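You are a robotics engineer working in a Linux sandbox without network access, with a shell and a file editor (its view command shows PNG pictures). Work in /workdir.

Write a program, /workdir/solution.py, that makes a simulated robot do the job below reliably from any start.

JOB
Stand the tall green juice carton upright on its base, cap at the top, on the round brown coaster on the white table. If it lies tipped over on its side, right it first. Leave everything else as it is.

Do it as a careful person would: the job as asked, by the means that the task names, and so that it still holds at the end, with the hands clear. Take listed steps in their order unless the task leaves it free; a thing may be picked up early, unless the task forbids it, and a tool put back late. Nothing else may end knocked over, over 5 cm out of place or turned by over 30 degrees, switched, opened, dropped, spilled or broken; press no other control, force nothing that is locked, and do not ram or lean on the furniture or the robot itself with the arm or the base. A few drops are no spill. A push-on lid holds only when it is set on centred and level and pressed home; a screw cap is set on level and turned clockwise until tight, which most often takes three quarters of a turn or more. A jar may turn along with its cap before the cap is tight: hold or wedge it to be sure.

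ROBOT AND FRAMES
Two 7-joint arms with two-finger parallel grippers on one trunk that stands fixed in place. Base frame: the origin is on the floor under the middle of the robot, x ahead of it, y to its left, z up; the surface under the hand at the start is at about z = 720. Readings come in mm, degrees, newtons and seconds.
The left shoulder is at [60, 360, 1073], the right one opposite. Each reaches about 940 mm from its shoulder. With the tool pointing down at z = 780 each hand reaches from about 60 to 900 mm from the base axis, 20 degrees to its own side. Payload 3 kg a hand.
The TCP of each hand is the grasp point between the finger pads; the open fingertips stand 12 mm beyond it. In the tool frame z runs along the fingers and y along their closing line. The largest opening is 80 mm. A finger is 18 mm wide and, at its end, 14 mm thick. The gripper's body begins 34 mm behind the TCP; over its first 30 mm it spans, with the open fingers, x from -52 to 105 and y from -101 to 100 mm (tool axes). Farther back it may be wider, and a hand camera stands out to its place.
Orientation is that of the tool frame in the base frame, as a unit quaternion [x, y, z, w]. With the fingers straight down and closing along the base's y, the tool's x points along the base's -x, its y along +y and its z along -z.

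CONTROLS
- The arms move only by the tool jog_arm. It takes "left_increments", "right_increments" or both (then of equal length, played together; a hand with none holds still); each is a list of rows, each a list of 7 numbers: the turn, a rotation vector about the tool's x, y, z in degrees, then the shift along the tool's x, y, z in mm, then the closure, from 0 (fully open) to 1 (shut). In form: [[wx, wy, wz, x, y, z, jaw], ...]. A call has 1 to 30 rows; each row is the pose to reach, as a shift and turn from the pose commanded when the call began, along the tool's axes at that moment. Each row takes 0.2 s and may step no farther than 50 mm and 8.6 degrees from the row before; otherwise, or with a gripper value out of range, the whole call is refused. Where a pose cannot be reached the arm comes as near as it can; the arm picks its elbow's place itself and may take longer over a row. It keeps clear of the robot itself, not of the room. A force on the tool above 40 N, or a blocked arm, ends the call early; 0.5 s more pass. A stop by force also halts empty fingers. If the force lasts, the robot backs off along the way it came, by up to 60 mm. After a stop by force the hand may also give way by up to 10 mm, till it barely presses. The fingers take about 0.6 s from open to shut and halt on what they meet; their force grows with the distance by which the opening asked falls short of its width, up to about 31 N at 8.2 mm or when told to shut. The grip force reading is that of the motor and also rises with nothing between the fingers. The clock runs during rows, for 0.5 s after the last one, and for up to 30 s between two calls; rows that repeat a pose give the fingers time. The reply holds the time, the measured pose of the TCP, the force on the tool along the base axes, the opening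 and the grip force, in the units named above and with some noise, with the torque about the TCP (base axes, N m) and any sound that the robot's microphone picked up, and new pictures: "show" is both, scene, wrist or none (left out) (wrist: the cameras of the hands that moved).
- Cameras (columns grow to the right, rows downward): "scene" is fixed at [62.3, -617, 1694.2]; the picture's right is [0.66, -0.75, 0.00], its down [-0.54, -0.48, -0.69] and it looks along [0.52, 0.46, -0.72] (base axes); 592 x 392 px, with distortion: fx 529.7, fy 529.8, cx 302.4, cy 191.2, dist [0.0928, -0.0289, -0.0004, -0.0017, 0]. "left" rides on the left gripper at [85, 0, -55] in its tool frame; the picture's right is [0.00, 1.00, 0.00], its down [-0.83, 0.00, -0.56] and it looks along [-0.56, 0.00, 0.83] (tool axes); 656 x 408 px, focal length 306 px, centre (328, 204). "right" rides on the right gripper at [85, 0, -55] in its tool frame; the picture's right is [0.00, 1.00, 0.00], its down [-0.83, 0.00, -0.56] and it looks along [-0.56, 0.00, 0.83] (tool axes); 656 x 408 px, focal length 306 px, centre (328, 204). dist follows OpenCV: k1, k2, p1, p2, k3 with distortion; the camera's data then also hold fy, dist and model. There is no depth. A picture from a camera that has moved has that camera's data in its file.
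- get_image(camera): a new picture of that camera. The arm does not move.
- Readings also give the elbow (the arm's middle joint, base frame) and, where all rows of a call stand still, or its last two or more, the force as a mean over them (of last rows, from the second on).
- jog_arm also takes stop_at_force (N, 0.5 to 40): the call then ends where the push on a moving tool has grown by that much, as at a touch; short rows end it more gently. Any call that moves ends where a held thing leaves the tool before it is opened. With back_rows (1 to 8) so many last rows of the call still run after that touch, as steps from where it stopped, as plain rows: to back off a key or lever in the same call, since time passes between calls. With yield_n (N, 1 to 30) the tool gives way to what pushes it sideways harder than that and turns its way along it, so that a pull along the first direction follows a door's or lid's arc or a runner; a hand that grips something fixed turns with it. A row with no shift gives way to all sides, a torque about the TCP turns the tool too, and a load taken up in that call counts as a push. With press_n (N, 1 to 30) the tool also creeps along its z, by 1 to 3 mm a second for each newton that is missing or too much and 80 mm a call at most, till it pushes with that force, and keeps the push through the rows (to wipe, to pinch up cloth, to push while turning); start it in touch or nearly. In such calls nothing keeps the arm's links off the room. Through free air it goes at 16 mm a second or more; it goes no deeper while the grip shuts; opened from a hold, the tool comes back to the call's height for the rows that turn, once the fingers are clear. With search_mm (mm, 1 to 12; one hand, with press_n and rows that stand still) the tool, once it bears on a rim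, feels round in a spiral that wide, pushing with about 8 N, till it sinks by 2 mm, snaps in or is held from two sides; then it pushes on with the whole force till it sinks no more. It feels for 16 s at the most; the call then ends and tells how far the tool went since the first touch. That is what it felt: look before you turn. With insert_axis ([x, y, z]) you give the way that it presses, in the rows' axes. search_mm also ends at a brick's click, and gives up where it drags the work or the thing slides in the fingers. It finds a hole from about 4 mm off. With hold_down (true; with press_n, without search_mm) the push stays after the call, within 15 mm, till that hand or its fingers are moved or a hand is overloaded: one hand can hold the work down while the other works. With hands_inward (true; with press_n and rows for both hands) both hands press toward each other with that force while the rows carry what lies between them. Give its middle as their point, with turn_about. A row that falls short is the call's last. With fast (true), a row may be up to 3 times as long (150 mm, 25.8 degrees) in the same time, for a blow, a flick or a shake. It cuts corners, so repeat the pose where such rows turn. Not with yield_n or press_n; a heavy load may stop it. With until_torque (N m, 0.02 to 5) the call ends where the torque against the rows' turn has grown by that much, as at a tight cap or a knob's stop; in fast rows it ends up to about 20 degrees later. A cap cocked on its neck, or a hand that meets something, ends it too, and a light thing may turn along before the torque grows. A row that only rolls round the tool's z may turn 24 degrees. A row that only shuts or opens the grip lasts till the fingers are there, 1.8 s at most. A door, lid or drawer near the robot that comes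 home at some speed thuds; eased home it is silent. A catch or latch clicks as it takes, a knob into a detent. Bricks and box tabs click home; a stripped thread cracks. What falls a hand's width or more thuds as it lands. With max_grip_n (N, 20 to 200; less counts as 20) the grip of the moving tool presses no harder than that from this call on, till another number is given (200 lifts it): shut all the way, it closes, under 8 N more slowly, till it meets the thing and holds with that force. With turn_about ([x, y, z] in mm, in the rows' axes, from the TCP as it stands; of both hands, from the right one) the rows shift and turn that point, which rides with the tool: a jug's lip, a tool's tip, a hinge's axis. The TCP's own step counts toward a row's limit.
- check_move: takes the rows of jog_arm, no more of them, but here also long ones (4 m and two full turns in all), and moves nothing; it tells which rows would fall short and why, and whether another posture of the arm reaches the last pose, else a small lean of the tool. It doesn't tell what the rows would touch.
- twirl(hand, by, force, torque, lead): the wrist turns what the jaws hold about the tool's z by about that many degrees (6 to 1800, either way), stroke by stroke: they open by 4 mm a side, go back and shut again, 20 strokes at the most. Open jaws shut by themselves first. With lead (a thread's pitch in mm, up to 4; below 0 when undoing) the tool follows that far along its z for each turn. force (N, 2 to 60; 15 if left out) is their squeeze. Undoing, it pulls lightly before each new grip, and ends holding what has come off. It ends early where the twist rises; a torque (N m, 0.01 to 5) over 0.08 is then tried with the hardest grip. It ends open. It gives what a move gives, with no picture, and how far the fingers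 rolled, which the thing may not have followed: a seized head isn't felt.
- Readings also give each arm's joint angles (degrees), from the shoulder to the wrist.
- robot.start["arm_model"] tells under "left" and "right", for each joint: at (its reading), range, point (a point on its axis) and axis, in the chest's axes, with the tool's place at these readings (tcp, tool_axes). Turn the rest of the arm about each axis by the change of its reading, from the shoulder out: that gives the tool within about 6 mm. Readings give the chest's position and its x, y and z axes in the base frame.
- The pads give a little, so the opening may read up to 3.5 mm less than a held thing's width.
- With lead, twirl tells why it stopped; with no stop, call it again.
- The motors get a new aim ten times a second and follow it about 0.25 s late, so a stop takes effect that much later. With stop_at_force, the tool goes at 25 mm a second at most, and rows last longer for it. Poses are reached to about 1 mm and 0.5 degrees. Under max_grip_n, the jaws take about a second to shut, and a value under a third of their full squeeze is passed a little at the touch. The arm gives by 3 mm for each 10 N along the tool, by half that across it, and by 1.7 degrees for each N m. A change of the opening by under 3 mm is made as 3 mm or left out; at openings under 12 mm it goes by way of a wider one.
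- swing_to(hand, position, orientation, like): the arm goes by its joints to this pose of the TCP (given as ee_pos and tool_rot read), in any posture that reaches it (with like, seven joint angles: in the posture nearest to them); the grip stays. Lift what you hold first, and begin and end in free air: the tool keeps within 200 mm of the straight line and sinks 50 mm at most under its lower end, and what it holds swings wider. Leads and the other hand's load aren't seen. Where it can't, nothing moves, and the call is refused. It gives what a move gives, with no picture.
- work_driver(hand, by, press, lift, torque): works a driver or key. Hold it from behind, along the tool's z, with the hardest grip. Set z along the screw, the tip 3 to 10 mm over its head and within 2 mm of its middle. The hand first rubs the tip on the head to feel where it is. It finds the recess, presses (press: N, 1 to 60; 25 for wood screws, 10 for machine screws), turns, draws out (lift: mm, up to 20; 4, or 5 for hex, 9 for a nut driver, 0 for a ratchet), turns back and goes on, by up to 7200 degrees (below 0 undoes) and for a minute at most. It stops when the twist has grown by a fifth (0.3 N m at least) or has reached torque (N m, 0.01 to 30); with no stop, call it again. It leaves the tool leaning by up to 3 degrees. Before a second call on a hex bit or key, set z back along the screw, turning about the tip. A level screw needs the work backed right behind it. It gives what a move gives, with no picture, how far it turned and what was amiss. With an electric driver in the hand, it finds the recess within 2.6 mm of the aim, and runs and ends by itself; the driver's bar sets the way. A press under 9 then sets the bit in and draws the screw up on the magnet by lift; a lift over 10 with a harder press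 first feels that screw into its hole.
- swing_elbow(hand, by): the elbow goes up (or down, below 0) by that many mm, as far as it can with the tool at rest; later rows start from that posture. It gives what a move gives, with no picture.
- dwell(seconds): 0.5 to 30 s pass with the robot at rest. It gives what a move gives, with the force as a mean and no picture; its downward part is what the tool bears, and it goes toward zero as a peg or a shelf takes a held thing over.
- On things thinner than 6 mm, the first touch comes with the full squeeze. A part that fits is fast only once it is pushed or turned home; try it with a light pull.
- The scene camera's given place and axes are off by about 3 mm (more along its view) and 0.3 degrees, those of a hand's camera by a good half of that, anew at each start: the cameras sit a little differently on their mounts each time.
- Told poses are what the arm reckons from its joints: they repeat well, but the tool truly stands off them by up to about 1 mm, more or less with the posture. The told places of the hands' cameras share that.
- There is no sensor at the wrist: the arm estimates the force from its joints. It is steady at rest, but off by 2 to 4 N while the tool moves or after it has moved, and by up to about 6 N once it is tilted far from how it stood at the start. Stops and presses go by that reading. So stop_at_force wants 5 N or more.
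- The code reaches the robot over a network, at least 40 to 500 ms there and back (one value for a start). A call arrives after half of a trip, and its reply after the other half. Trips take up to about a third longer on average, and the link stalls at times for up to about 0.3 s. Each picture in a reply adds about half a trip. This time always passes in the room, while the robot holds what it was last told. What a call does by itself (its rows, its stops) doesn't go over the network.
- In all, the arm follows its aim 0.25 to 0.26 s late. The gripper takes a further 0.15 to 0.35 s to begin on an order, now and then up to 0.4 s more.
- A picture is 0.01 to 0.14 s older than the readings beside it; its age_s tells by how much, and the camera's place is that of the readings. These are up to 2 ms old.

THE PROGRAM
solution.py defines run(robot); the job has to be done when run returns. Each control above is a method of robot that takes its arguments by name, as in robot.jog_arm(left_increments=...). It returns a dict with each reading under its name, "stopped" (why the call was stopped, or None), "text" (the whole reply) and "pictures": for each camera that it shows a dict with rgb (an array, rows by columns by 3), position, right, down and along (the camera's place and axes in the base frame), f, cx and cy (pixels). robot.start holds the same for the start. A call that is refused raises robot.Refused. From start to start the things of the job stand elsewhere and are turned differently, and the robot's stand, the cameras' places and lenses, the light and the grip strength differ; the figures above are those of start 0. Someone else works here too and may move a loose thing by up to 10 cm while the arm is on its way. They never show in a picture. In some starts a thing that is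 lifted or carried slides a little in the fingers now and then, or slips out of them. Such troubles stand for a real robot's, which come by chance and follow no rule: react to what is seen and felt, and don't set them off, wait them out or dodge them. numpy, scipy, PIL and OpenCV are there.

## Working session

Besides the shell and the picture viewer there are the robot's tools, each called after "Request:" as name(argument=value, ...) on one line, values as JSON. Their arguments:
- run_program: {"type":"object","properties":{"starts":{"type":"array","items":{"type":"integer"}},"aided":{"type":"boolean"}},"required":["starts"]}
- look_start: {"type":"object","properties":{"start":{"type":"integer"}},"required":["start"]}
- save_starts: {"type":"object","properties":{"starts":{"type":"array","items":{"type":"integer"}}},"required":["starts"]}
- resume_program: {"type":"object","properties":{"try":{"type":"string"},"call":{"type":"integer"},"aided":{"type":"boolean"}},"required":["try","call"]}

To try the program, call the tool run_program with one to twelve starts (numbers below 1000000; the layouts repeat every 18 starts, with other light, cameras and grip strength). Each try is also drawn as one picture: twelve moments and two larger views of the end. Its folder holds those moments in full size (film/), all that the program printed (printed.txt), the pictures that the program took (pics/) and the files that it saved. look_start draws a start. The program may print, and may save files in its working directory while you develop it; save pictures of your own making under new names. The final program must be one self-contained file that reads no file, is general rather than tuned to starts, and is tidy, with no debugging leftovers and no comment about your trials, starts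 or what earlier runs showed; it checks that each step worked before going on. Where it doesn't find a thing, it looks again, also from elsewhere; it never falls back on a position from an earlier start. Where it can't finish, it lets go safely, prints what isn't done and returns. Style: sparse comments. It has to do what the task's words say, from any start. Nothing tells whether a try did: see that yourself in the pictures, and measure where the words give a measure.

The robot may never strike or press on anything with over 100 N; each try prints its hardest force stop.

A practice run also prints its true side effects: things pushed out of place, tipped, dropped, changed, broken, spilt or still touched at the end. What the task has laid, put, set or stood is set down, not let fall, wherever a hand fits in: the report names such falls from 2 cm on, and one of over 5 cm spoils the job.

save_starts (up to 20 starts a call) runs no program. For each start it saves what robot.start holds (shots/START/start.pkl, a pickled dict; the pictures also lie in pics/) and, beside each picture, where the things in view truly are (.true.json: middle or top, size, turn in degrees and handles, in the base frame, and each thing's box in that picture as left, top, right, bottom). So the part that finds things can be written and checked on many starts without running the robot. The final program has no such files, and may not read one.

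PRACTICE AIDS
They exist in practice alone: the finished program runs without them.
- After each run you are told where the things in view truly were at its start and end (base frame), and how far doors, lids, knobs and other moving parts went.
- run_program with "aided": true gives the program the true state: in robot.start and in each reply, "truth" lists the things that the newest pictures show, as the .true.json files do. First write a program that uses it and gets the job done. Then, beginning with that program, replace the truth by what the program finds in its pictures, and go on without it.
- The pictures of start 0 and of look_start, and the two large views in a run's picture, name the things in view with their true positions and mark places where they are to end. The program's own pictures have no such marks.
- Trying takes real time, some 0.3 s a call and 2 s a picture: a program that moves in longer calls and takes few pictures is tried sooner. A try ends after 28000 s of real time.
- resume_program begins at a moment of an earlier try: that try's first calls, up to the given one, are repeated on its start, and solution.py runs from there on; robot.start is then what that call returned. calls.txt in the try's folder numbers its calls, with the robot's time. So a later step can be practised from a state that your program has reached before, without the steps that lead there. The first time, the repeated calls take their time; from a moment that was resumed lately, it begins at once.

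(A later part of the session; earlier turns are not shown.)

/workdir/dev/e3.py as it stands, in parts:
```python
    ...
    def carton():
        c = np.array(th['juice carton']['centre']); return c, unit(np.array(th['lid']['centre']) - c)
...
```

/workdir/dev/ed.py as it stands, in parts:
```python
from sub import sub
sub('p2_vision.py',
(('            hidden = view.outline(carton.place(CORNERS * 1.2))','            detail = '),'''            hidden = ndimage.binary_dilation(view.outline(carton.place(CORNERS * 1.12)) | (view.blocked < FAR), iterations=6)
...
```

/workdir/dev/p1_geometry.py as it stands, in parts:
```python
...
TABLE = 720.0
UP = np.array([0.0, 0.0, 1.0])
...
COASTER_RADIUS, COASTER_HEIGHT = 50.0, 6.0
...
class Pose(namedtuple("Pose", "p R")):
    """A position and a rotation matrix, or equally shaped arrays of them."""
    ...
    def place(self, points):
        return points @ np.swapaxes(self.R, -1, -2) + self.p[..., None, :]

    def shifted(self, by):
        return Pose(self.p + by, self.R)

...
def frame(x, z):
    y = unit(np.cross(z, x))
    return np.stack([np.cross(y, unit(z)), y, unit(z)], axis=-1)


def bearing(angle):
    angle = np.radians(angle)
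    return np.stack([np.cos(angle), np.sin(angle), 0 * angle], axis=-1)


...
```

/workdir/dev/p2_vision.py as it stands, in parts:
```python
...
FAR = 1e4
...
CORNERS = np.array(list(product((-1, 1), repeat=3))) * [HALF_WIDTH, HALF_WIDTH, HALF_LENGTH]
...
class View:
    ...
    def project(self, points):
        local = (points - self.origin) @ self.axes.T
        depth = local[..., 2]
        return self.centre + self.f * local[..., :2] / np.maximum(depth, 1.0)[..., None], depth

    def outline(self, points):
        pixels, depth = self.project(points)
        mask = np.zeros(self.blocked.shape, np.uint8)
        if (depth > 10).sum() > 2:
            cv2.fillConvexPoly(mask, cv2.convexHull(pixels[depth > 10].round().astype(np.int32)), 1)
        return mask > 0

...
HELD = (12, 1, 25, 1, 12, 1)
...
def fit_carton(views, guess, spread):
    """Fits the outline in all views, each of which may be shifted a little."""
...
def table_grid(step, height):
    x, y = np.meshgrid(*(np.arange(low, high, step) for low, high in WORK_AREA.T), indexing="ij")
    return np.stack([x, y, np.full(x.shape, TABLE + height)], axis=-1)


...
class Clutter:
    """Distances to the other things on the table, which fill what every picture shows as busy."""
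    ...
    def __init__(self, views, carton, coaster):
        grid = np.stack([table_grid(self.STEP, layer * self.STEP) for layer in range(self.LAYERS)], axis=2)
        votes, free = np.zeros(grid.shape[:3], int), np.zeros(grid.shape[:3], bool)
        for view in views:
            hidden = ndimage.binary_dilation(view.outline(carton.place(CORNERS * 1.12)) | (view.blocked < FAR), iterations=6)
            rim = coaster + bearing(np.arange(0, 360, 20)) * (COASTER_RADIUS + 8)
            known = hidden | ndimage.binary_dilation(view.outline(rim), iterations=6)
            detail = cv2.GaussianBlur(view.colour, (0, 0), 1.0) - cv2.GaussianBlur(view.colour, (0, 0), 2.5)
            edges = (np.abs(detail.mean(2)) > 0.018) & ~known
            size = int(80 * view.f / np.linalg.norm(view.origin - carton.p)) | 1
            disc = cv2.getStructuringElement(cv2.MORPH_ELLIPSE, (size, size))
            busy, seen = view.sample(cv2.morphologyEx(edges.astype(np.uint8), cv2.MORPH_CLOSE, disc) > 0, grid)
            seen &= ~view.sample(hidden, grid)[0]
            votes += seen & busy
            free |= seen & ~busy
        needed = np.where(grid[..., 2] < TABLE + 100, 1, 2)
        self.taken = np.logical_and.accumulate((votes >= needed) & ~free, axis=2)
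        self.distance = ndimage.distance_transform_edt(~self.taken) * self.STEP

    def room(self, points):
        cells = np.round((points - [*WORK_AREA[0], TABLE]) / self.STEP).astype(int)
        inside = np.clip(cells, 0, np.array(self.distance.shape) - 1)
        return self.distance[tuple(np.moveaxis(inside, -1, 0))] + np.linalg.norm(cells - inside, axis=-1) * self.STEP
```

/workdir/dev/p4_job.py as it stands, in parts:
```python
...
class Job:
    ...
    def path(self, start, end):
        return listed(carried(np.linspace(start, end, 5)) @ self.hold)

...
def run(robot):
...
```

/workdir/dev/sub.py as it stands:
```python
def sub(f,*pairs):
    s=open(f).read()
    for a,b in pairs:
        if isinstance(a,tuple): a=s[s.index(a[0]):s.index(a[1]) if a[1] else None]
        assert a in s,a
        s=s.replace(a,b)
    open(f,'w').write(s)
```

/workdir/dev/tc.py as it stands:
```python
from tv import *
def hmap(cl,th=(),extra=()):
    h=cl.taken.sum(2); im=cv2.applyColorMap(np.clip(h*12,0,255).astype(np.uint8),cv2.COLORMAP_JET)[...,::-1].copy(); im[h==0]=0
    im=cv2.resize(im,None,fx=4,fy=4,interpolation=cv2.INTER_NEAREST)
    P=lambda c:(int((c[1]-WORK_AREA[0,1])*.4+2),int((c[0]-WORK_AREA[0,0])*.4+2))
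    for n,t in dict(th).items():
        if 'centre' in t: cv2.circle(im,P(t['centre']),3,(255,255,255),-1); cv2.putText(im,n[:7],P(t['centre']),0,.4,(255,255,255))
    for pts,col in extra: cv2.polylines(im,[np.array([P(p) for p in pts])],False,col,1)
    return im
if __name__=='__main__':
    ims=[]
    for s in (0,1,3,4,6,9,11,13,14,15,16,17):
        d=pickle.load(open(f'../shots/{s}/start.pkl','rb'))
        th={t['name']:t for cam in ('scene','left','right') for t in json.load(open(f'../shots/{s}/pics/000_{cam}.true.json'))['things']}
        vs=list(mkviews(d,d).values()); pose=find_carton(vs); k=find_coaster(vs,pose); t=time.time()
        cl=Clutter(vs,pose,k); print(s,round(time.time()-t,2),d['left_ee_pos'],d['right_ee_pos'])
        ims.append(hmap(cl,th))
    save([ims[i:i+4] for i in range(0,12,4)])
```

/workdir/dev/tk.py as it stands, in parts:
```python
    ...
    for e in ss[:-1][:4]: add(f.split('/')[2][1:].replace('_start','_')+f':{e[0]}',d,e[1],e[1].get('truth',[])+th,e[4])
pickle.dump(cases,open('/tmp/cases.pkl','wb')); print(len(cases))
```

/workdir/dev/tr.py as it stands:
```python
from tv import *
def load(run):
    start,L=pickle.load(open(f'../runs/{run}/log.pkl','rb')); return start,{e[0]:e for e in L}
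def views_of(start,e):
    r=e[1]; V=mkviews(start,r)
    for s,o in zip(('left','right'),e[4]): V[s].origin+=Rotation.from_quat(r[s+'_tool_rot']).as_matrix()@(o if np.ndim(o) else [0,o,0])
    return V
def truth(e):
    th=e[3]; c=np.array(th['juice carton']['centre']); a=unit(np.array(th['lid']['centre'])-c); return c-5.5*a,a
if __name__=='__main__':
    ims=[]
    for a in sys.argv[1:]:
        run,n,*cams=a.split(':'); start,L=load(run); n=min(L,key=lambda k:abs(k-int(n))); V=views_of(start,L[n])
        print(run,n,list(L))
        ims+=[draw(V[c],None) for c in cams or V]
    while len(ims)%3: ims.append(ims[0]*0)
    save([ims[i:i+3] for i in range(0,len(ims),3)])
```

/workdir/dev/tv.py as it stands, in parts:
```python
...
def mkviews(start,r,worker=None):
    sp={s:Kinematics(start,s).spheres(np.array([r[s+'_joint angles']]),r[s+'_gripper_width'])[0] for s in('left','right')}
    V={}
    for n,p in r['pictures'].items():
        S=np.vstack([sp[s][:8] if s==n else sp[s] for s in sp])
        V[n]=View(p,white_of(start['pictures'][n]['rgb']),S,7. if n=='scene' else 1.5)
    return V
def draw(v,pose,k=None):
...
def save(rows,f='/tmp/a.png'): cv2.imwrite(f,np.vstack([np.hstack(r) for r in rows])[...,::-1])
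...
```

```bash
cd /workdir/dev && cat > te.py <<'EOF'
# clutter evaluation
from tc import *
from multiprocessing import Pool
cases=pickle.load(open('/tmp/cases.pkl','rb'))
def ev(c):
    name,d,r,pose,k,th=c; pose=Pose(*pose)
    vs=list(mkviews(d,r).values()); cl=Clutter(vs,pose,k)
    T=[np.array(t['centre']) for t in th if t['name']=='tumbler' and t['centre'][1]>-100]
    S=[np.array(t['centre']) for t in th if 'bendy' in t['name']]
    if not T: return name,None,None,None
    T=T[0]; ring=np.concatenate([T+bearing(np.arange(90,271,15)+45)*rad+UP*z for rad,z in((39,46),(36,0))])
    miss=cl.room(ring).max()
    g=table_grid(10.,0); h=cl.taken.sum(2)*10
    zone=(g[...,0]>470)&(g[...,0]<T[0]+70)&(g[...,1]>T[1]-335)&(g[...,1]<T[1]+80)&(np.linalg.norm(g[...,:2]-T[:2],axis=-1)>65)
    st=(np.abs(g[...,0]-T[0]-10)<100)&(np.abs(g[...,1]-T[1]+377)<25)
    im=hmap(cl,{},[(T+bearing(np.arange(0,361,20))*39,(255,255,255))]); cv2.putText(im,name,(5,12),0,.45,(255,255,0))
    return name,miss,(int((h[zone]>0).sum()),int((h[zone]>30).sum()),int(np.percentile(h[st],90))),im
if __name__=='__main__':
    R=[r for r in Pool(4).map(ev,cases) if r[1] is not None]
    print(' '.join(f'{r[0]}={r[1]:.0f}/{r[2][0]}/{r[2][1]}/{r[2][2]}' for r in R))
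    m=np.array([r[1] for r in R]); f=np.array([r[2] for r in R]); print('miss',np.percentile(m,[50,90,100]),'false',f.mean(0),f.max(0))
    W=sorted(R,key=lambda r:-r[1])[:8]+sorted(R,key=lambda r:-r[2][0])[:4]
    save([[r[3] for r in W[i:i+4]] for i in range(0,12,4)])
EOF
nproc; time python3 te.py
```

```text
2
s0=28/5/5/50 s1=10/5/5/56 s2=50/6/6/100 s4=20/5/4/110 s5=22/14/4/146 s6=28/9/9/180 s7=14/6/6/50 s8=14/5/5/100 s9=14/7/7/50 s10=28/15/8/80 s11=22/5/5/50 s12=42/5/0/80 s13=22/5/4/100 s14=14/4/4/70 s15=20/7/4/110 s16=22/10/6/116 s17=30/11/7/100 09_18:1=22/5/3/100 09_22:1=20/10/5/100 09_27:1=20/7/7/66 09_28:1=14/15/5/110 09_30:1=20/5/5/100 09_30:18=22/3/2/100 09_30:48=17/38/5/90 09_30:67=30/1/1/100 09_32:1=14/10/3/66 09_32:30=36/2/1/100 09_32:46=36/6/2/60 09_32:71=42/3/1/100 09_33:1=20/6/6/80 09_35:1=36/6/3/70 09_35:16=22/10/8/70 10_0:1=14/4/4/50 10_13:1=20/5/4/100 10_13:33=10/22/5/76 10_16:1=14/18/6/120 10_3:1=30/6/4/50 10_30:1=20/5/5/100 10_30:29=10/26/11/70 10_32:1=14/10/3/70 10_6:1=22/8/8/180 10_9:1=20/7/7/50 11_1:1=10/5/5/56 11_1:23=14/50/42/110 11_1:58=22/19/18/70 11_12:1=50/5/0/80 11_12:20=45/19/3/76 11_12:55=45/0/0/76 11_16:1=14/18/6/120 11_16:36=22/3/3/101 11_16:55=22/4/3/100 11_16:65=28/3/3/101 11_2:1=45/6/6/100 11_2:24=58/34/5/60 11_2:42=58/36/6/60 11_2:70=57/11/9/70 11_30:1=20/5/5/100 11_30:17=28/10/6/50 11_30:55=20/19/16/70 11_8:1=14/6/5/100 11_8:17=41/16/16/96 11_8:48=51/8/4/92 11_8:78=10/10/7/100
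miss [22.4 44.7 58.3] false [10.3  5.9 87.5] [ 50  42 180]
real	0m17.652s
user	0m32.071s
sys	0m2.158s
```

View /tmp/a.png

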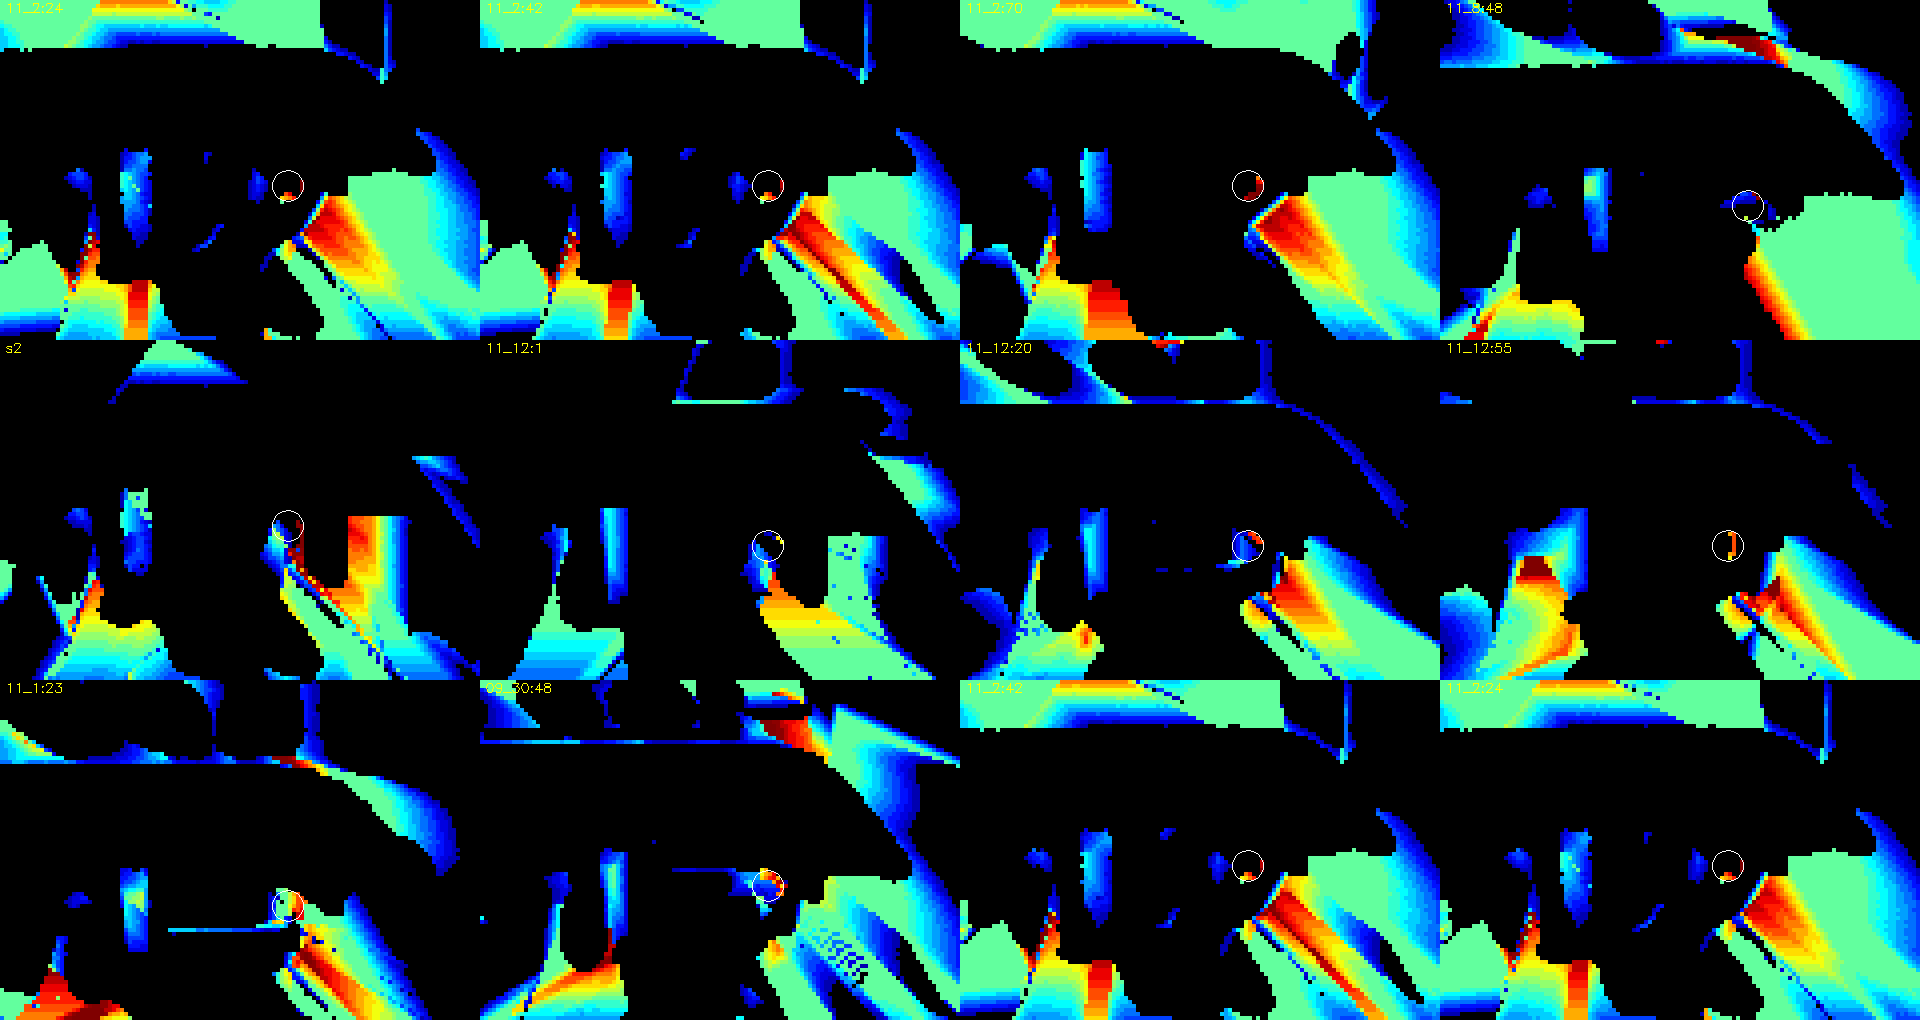

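```bash
cd /workdir/dev && cat > te2.py <<'EOF'
from tc import *
cases={c[0]:c for c in pickle.load(open('/tmp/cases.pkl','rb'))}
rows=[]
for n in sys.argv[1:]:
    name,d,r,pose,k,th=cases[n]; carton=Pose(*pose); coaster=k; row=[]
    T=[np.array(t['centre']) for t in th if t['name']=='tumbler' and t['centre'][1]>-100][0]
    for cam,view in sorted(mkviews(d,r).items()):
        hidden = ndimage.binary_dilation(view.outline(carton.place(CORNERS * 1.12)) | (view.blocked < FAR), iterations=6)
        rim = coaster + bearing(np.arange(0, 360, 20)) * (COASTER_RADIUS + 8)
        known = hidden | ndimage.binary_dilation(view.outline(rim), iterations=6)
        detail = cv2.GaussianBlur(view.colour, (0, 0), 1.0) - cv2.GaussianBlur(view.colour, (0, 0), 2.5)
        edges = (np.abs(detail.mean(2)) > 0.018) & ~known
        size = int(80 * view.f / np.linalg.norm(view.origin - carton.p)) | 1
        disc = cv2.getStructuringElement(cv2.MORPH_ELLIPSE, (size, size))
        busy=cv2.morphologyEx(edges.astype(np.uint8), cv2.MORPH_CLOSE, disc) > 0
        im=np.clip(np.exp(view.colour)-6,0,255).astype(np.uint8); m=im.copy(); m[busy]=(255,200,0); m[edges]=(255,0,0); m[hidden]//=2
        u=view.project(T)[0].round().astype(int); u=np.clip(u,80,view.size-80)
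        row+=[cv2.resize(x[u[1]-80:u[1]+80,u[0]-80:u[0]+80],None,fx=2,fy=2) for x in(im,m)]
    rows.append(row)
save(rows)
EOF
python3 te2.py 11_2:24 11_8:48 s2 11_12:55
```

```text
(no output)
```

View /tmp/a.png

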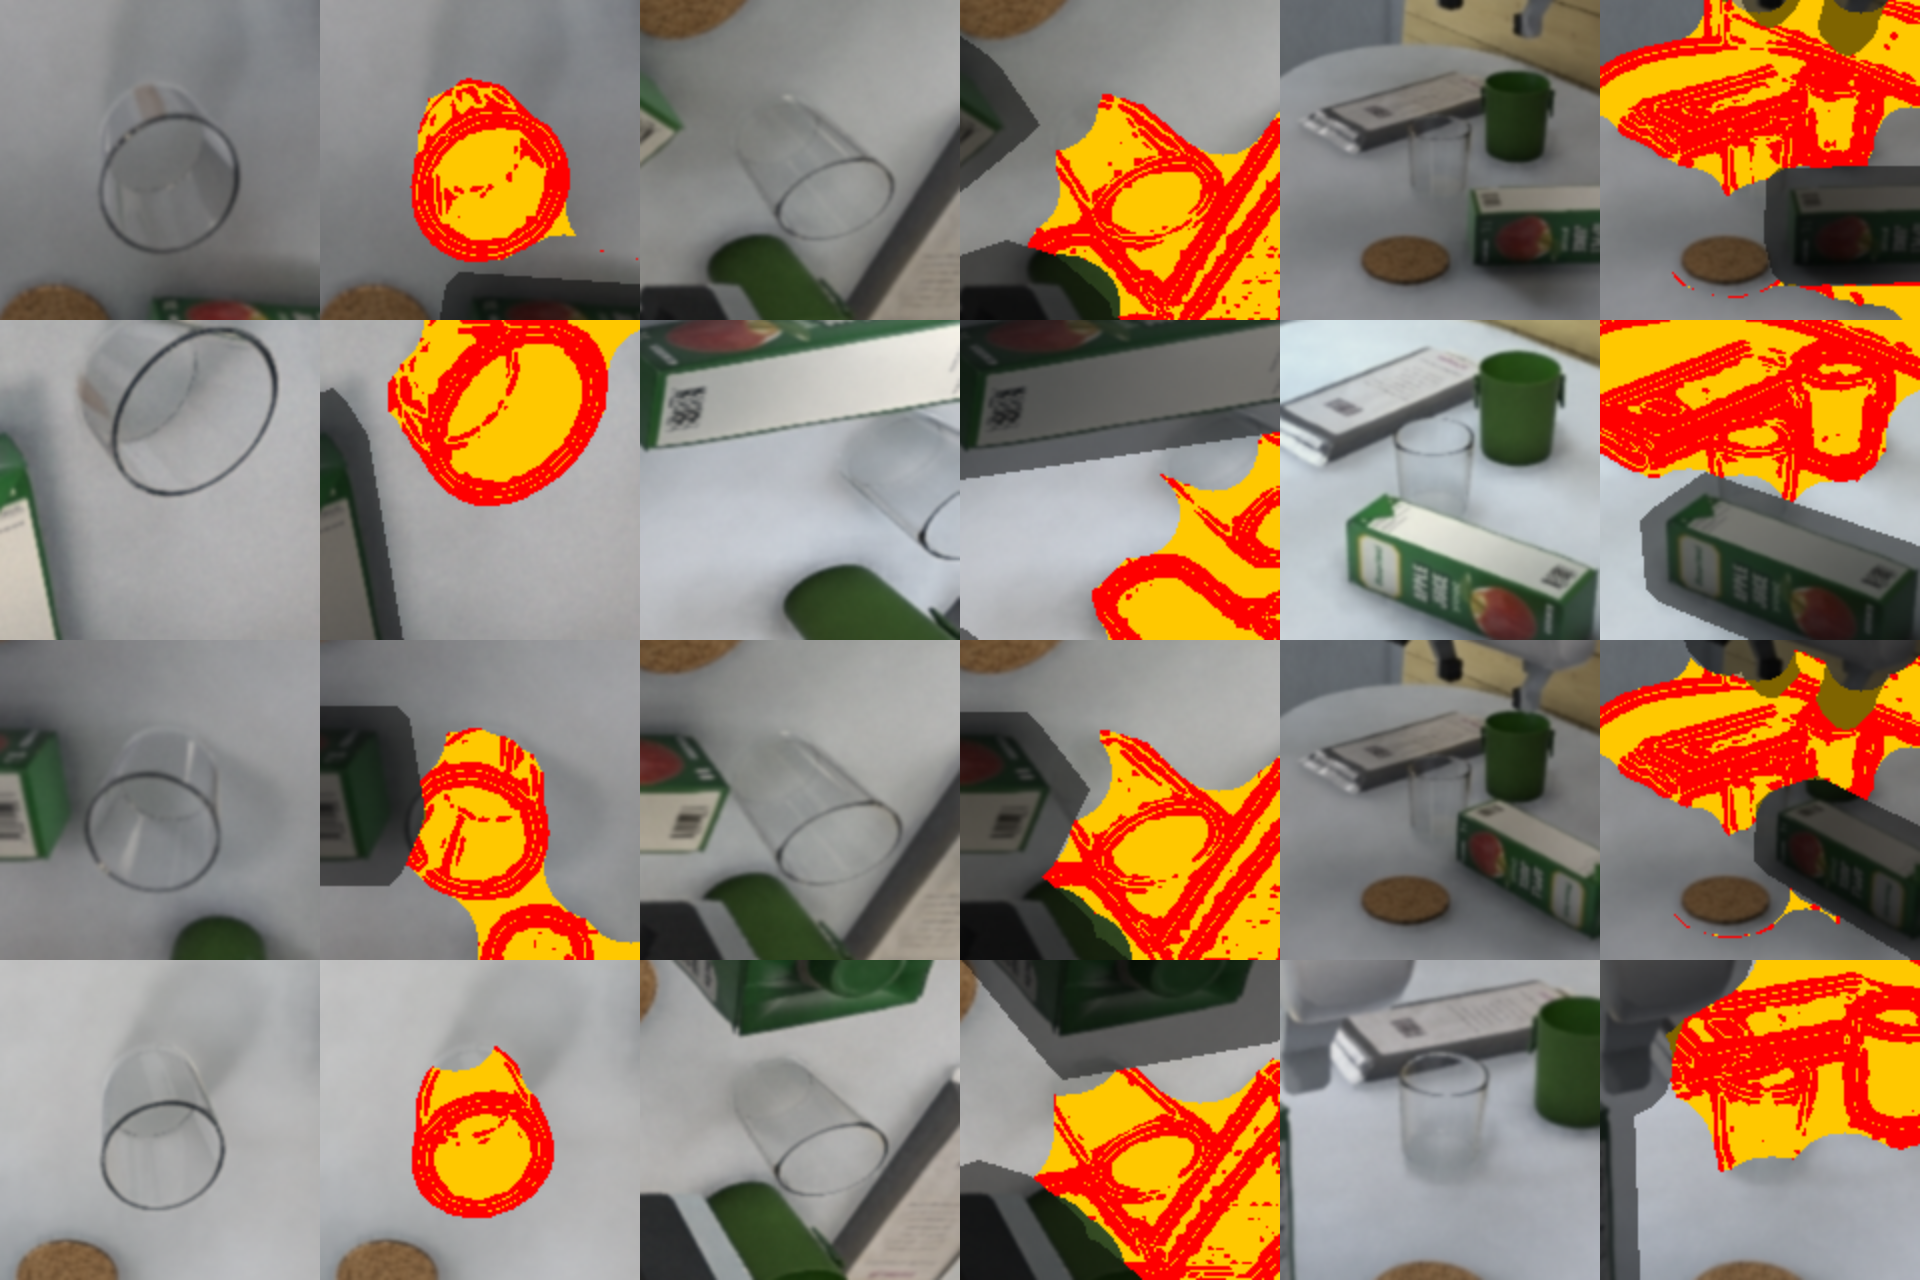

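```bash
cd /workdir/dev && cat > /tmp/e.py <<'EOF'
import sys; sys.path.insert(0,'/workdir/dev')
from sub import sub
sub('p2_vision.py',
('''        needed = np.where(grid[..., 2] < TABLE + 100, 1, 2)
        self.taken = np.logical_and.accumulate((votes >= needed) & ~free, axis=2)
''','''        votes[free] = 0
        solid = votes >= np.where(grid[..., 2] < TABLE + 100, 1, 2)
        solid[..., :5] |= (votes[..., 5:8] >= 2).all(axis=2, keepdims=True)  # the foot of a glass hardly shows
        self.taken = np.logical_and.accumulate(solid, axis=2)
'''))
EOF
python3 /tmp/e.py; python3 te.py
```

```text
s0=20/10/10/50 s1=10/7/7/56 s2=20/6/6/100 s4=10/9/8/110 s5=22/19/9/146 s6=10/9/9/180 s7=0/13/13/50 s8=10/6/6/100 s9=10/11/11/50 s10=22/15/8/80 s11=22/9/9/50 s12=41/9/4/80 s13=20/14/13/100 s14=10/9/9/80 s15=14/8/6/110 s16=20/10/6/116 s17=28/11/7/100 09_18:1=22/8/6/100 09_22:1=10/16/11/100 09_27:1=10/15/15/70 09_28:1=14/18/8/110 09_30:1=20/8/8/100 09_30:18=14/3/2/100 09_30:48=17/38/5/90 09_30:67=10/7/7/100 09_32:1=14/25/19/66 09_32:30=0/2/1/100 09_32:46=0/16/12/60 09_32:71=24/3/1/100 09_33:1=14/11/11/80 09_35:1=32/17/15/70 09_35:16=20/19/18/90 10_0:1=10/10/10/56 10_13:1=20/12/11/100 10_13:33=0/22/5/80 10_16:1=14/18/6/120 10_3:1=14/16/14/50 10_30:1=20/8/8/100 10_30:29=10/26/11/70 10_32:1=14/25/19/70 10_6:1=10/8/8/180 10_9:1=10/11/11/50 11_1:1=10/8/8/56 11_1:23=14/51/43/110 11_1:58=10/19/18/70 11_12:1=41/9/4/80 11_12:20=42/19/3/76 11_12:55=10/0/0/76 11_16:1=14/18/6/120 11_16:36=10/7/7/101 11_16:55=10/8/7/100 11_16:65=10/7/7/101 11_2:1=20/6/6/100 11_2:24=0/34/5/100 11_2:42=0/36/6/90 11_2:70=0/11/9/70 11_30:1=20/8/8/100 11_30:17=10/10/6/56 11_30:55=10/24/21/70 11_8:1=14/7/6/100 11_8:17=32/17/17/96 11_8:48=36/8/4/92 11_8:78=10/10/7/100
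miss [14.1 27.5 42.4] false [13.6  9.2 89.4] [ 51  43 180]
```

View /tmp/a.png

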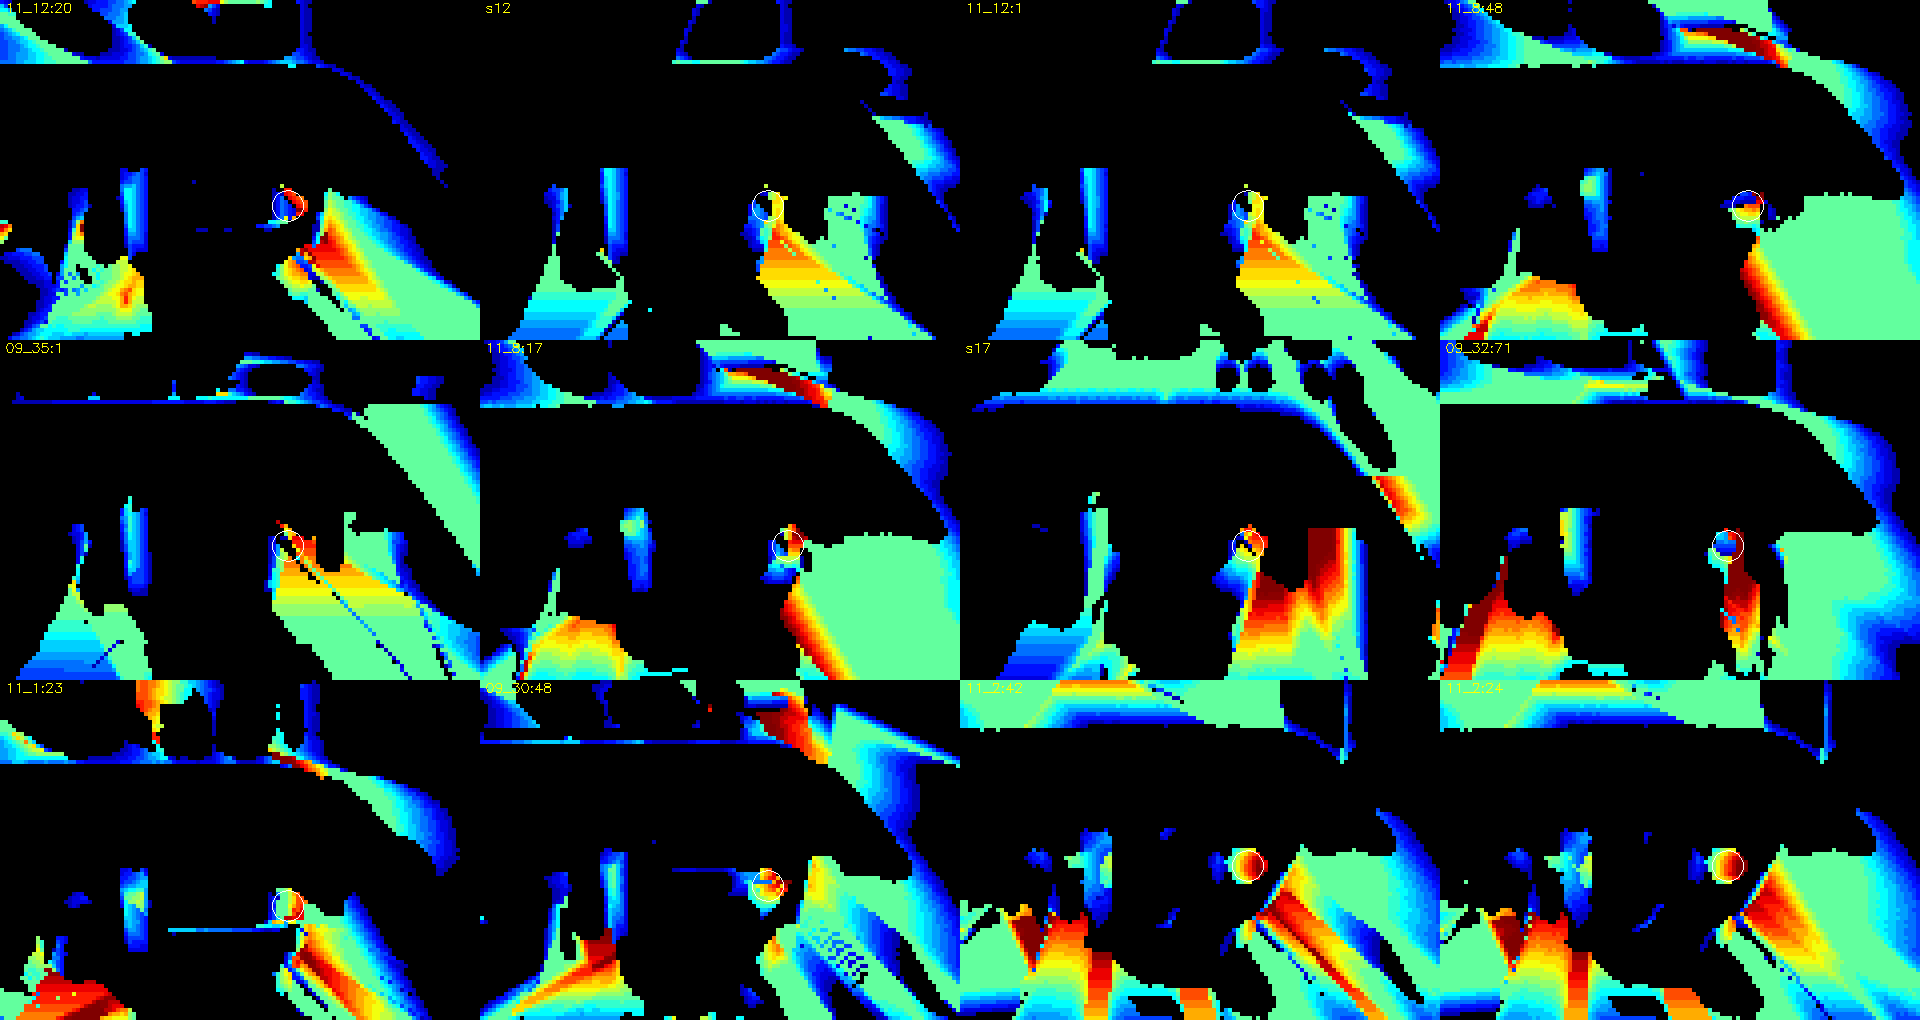

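```bash
cd /workdir/dev && cp p2_vision.py /tmp/p2_base.py && cat > /tmp/var.py <<'EOF'
import sys,shutil,subprocess; sys.path.insert(0,'/workdir/dev')
from sub import sub
HY=('''            edges = (np.abs(detail.mean(2)) > 0.018) & ~known
''','''            contrast = np.abs(detail.mean(2)) * ~known
            edges = ndimage.binary_dilation(contrast > 0.018, np.ones((3, 3)), 25, contrast > 0.009)
''')
HI=('''solid[..., :5] |= (votes[..., 5:8] >= 2)''','''solid[..., :7] |= (votes[..., 7:9] >= 2)''')
ONE=('''solid[..., :5] |= (votes[..., 5:8] >= 2).all(axis=2, keepdims=True)''','''solid[..., :7] |= (votes[..., 7:9] >= 2).all(axis=2, keepdims=True); solid[..., :3] |= solid[..., 3:9].all(axis=2, keepdims=True)''')
for name,ps in (('hy',[HY]),('hi',[HI]),('hy+hi',[HY,HI]),('hy+one',[HY,ONE])):
    shutil.copy('/tmp/p2_base.py','p2_vision.py'); sub('p2_vision.py',*ps)
    print(name,subprocess.run(['python3','te.py'],capture_output=True,text=True).stdout.strip().split('\n')[-1],flush=True)
    shutil.copy('/tmp/a.png',f'/tmp/{name}.png')
shutil.copy('/tmp/p2_base.py','p2_vision.py')
EOF
python3 /tmp/var.py
```

```text
hy miss [10.  20.7 28.3] false [19.6 13.6 96.3] [ 55  48 200]
hi miss [10.  22.4 28.3] false [18.3 14.  95.1] [ 56  48 190]
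hy+hi miss [10.  14.1 28.3] false [ 26.5  20.6 100.6] [ 65  60 200]
hy+one miss [10.  14.1 28.3] false [ 31.1  25.3 100.6] [ 77  70 200]
```

View /tmp/hy+hi.png

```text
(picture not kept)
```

```bash
cd /workdir/dev && cat > /tmp/e.py <<'EOF'
import sys; sys.path.insert(0,'/workdir/dev')
from sub import sub
sub('p2_vision.py',('''            edges = (np.abs(detail.mean(2)) > 0.018) & ~known
''','''            contrast = np.abs(detail.mean(2)) * ~known
            edges = ndimage.binary_dilation(contrast > 0.018, np.ones((3, 3)), 25, contrast > 0.009)
'''),('''solid[..., :5] |= (votes[..., 5:8] >= 2)''','''solid[..., :7] |= (votes[..., 7:9] >= 2)'''))
EOF
python3 /tmp/e.py; cat > th.py <<'EOF'
from tr import *
rows=[]
for a in sys.argv[1:]:
    run,n=a.split(':'); start,L=load(run); e=L[int(n)]; V=views_of(start,e); vs=list(V.values()); r=e[1]
    s=min(('left','right'),key=lambda s:r[s+'_gripper_width']); R=Rotation.from_quat(r[s+'_tool_rot']).as_matrix()
    c,ax=truth(e); x=np.cross(R[:,1],ax); x*=np.sign(-x@R[:,2]); T=Pose(c,frame(x,ax))
    f=fit_carton(vs,T,HELD); print(a,f[1:],(f.pose.p-c)@T.R,[ (lambda g:(g[1:],((g.pose.p-c)@T.R).round()))(fit_carton(vs,T.shifted(-d*UP),HELD)) for d in(14,28)])
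    row=[]
    for v in vs:
        for P in (T,f.pose):
            im=draw(v,P)
            if v is not V[s]:
                u=np.clip(v.project(c)[0].round().astype(int),[123,77],[533,331]); im=cv2.resize(im[u[1]-77:u[1]+77,u[0]-123:u[0]+123],(656,408),interpolation=cv2.INTER_NEAREST); row.append(im)
            elif P is T: row.append(im)
    rows.append(row)
save(rows)
EOF
python3 th.py 011_start8:57 011_start8:33 011_start8:39
```

```text
011_start8:57 (26, 12) [-0.8  0.4 -2.8] [((26, 12), array([-1.,  0., -3.])), ((26, 18), array([-30.,  -0., -16.]))]
011_start8:33 (13, 16) [-0.3 -0.3 13.8] [((10, 14), array([-1., -0.,  3.])), ((10, 18), array([-1., -0., 15.]))]
011_start8:39 (42, 1) [ -2.6  -0.2 -13.4] [((40, 1), array([ -3.,  -0., -14.])), ((42, 1), array([ -3.,  -0., -14.]))]
```

View /tmp/a.png

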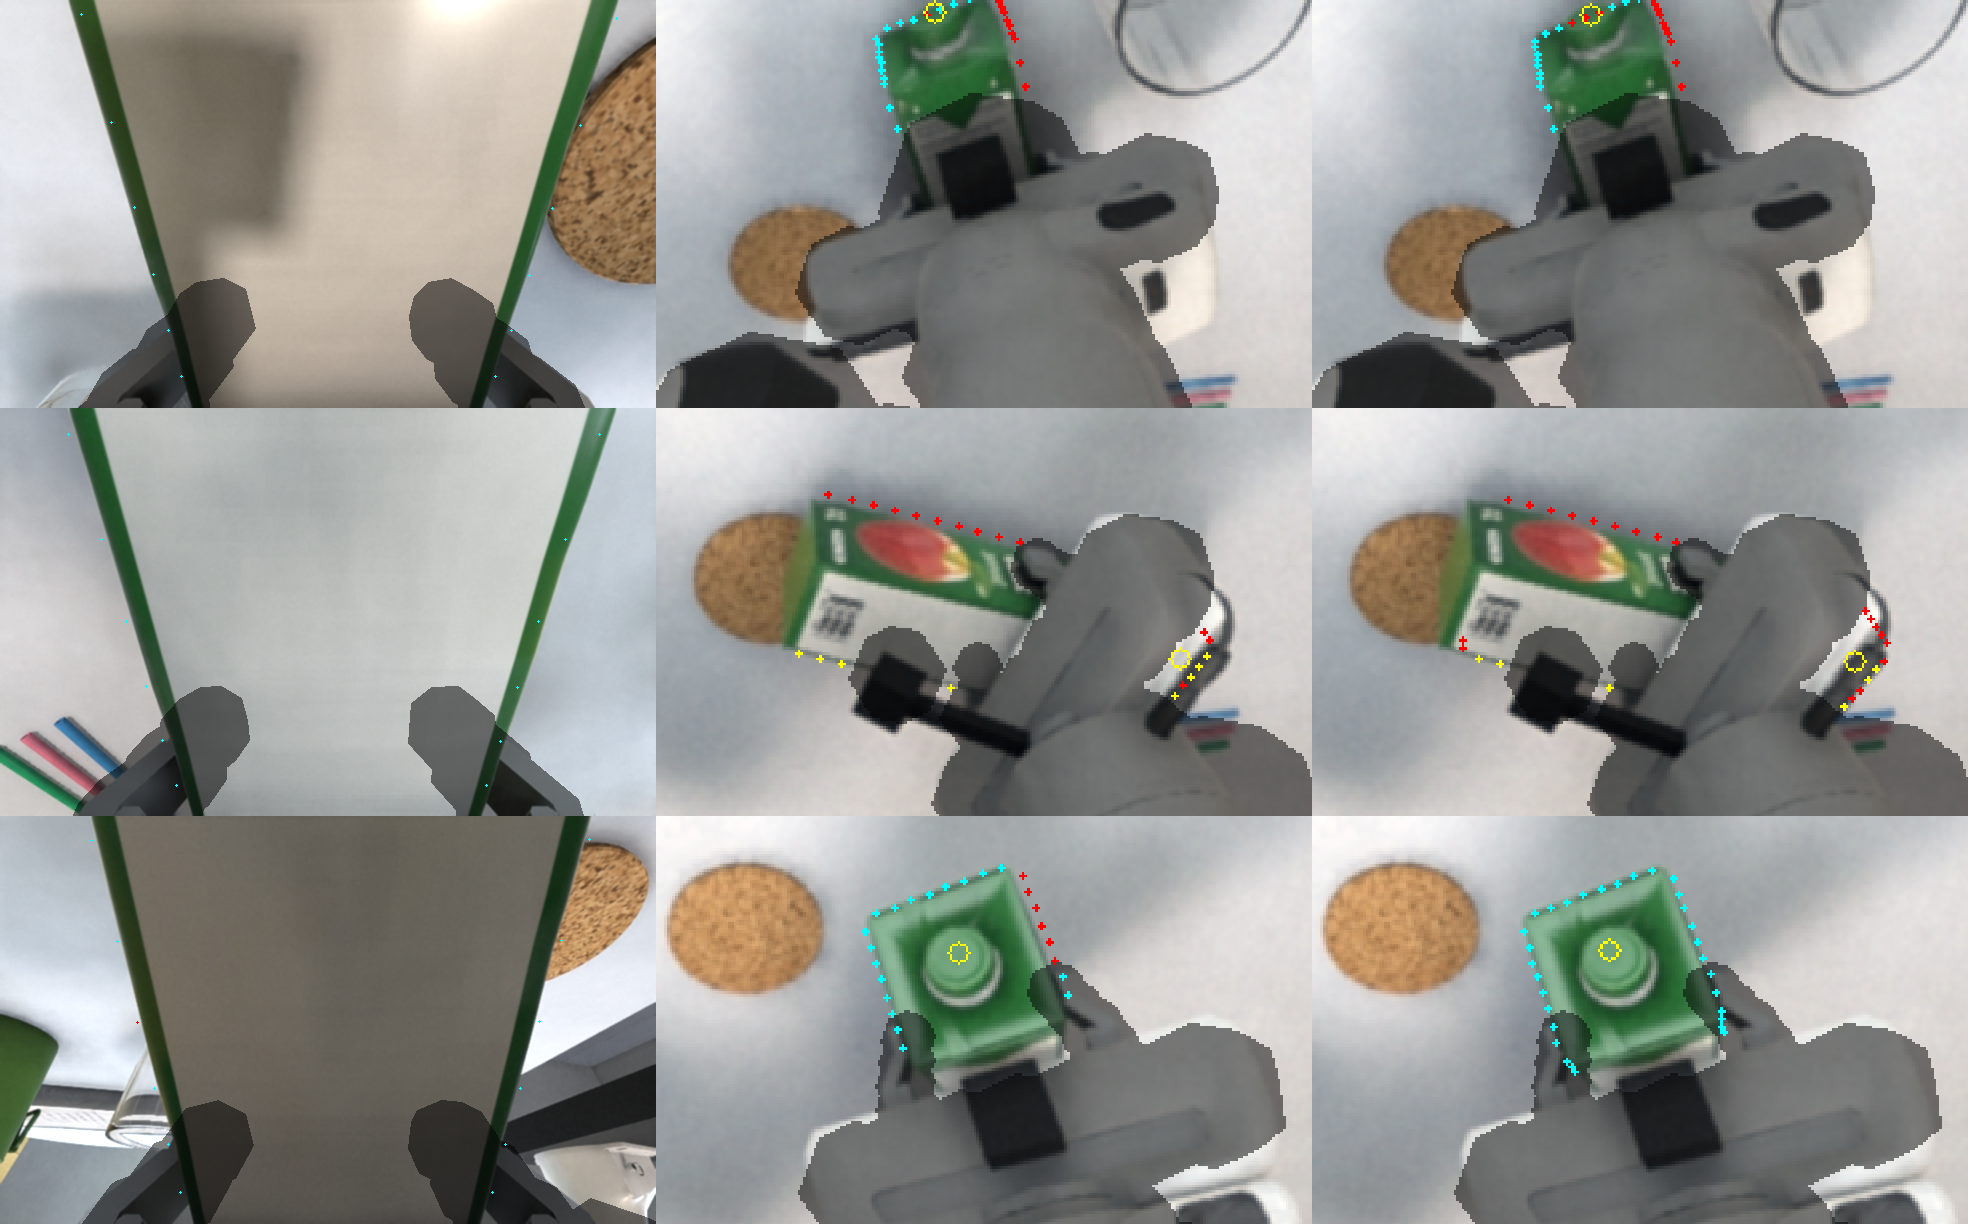

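```bash
cd /workdir/dev && python3 - <<'EOF'
import json,pickle,glob,numpy as np
print({s:[t['size'] for t in json.load(open(f'../shots/{s}/pics/000_scene.true.json'))['things'] if t['name']=='juice carton'] for s in (0,2,8,12,17)})
start,L=pickle.load(open('../runs/011_start8/log.pkl','rb'))
print([(e[0],e[1]['right_gripper_width'],e[1]['right_grasp_force'],e[3]['juice carton']['size'][0]) for e in L if e[1]['right_gripper_width']<75])
print(L[3][1]['text'][:900])
for f in sorted(glob.glob('/workdir/runs/00[789]_start*/log.pkl')):
    start,L=pickle.load(open(f,'rb'))
    v=[(e[1][s+'_gripper_width'],e[1][s+'_grasp_force']) for e in L for s in('left','right') if 55<e[1][s+'_gripper_width']<75]
    print(f.split('/')[3],np.median(v,0),end='; ')
EOF
ls /workdir/runs | tr '\n' ' '
```

```text
{0: [[69.0, 69.0, 233.0]], 2: [[69.0, 69.0, 233.0]], 8: [[69.0, 69.0, 233.0]], 12: [[69.0, 69.0, 233.0]], 17: [[69.0, 69.0, 233.0]]}
[(10, 63.3, 21.7, 69.0), (25, 61.9, 23.1, 69.0), (27, 61.6, 23.0, 69.0), (29, 61.6, 22.9, 69.0), (31, 61.6, 22.9, 69.0), (33, 61.6, 22.1, 69.0), (35, 61.6, 22.9, 69.0), (37, 61.6, 22.0, 69.0), (39, 61.6, 22.2, 69.0), (41, 0.0, 16.8, 69.0), (57, 61.3, 24.1, 69.0), (59, 61.0, 23.6, 69.0), (61, 61.0, 23.0, 69.0), (63, 60.8, 22.5, 69.0), (65, 60.8, 22.5, 69.0)]
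time_s: 31.5
left_ee_pos: [588.2, 138.4, 1110.9]
left_tool_rot: [0.765, 0.642, -0.044, 0.037]
left_wrist_force: [0.9, 0.9, -0.2]
left_mean force: [0.88, 0.9, -0.15]
left_torque: [-0.07, 0.07, 0.11]
left_gripper_width: 80.1
left_grasp_force: 0.0
left_joint angles: [10.4, 2.1, 10.6, 110.5, 6.6, 66.4, -81.6]
left_elbow: [147.9, 328.0, 1386.0]
right_ee_pos: [759.8, -83.5, 757.4]
right_tool_rot: [0.709, -0.705, -0.001, 0.001]
right_wrist_force: [-2.4, -2.0, 1.7]
right_mean force: [-2.4, -2.03, 1.66]
right_torque: [0.12, 0.18, 0.2]
right_gripper_width: 63.3
right_grasp_force: 21.7
right_joint angles: [12.8, 63.0, 12.9, 67.7, -14.8, 50.9, -62.1]
right_elbow: [366.1, -270.9, 1145.0]
left joints allow a turn about the tool's z of: [120.0, -200.0]
right joints allow a turn about the tool's z of: [200.0, -160.0]
chest position: [-0.1, 0.0, 1072.9]
chest axes: [[1.0, 0.0, 0.0001], [0.0, 1.0, 0.0], [
007_start0 [66.4  18.15]; 007_start6 [65.9  20.95]; 007_start9 [66.2 18.2]; 008_start0 [66.4 18. ]; 008_start1 [66.3  18.55]; 008_start16 [65.5 21.7]; 008_start2 [66.   20.55]; 008_start3 [65.9 17.9]; 008_start5 [66.2  22.15]; 009_start18 [66.2 17.9]; 009_start22 [65.9 19.1]; 009_start27 [65.9  22.35]; 009_start28 [66.  23.3]; 009_start30 [65.7 21.7]; 009_start32 [66.  19.6]; 009_start33 [66.5 19.1]; 009_start35 [67.2 19.5]; 002_start0 003_start0 003_start7 003_start9 004_start1 004_start2 004_start3 004_start4 004_start5 004_start6 004_start7 004_start8 005_start4 005_start6 006_start3 006_start5 006_start6 007_start0 007_start6 007_start9 008_start0 008_start1 008_start16 008_start2 008_start3 008_start5 009_start18 009_start22 009_start27 009_start28 009_start30 009_start32 009_start33 009_start35 010_start0 010_start13 010_start16 010_start3 010_start30 010_start32 010_start6 010_start9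 011_start1 011_start12 011_start16 011_start2 011_start30 011_start8 
```

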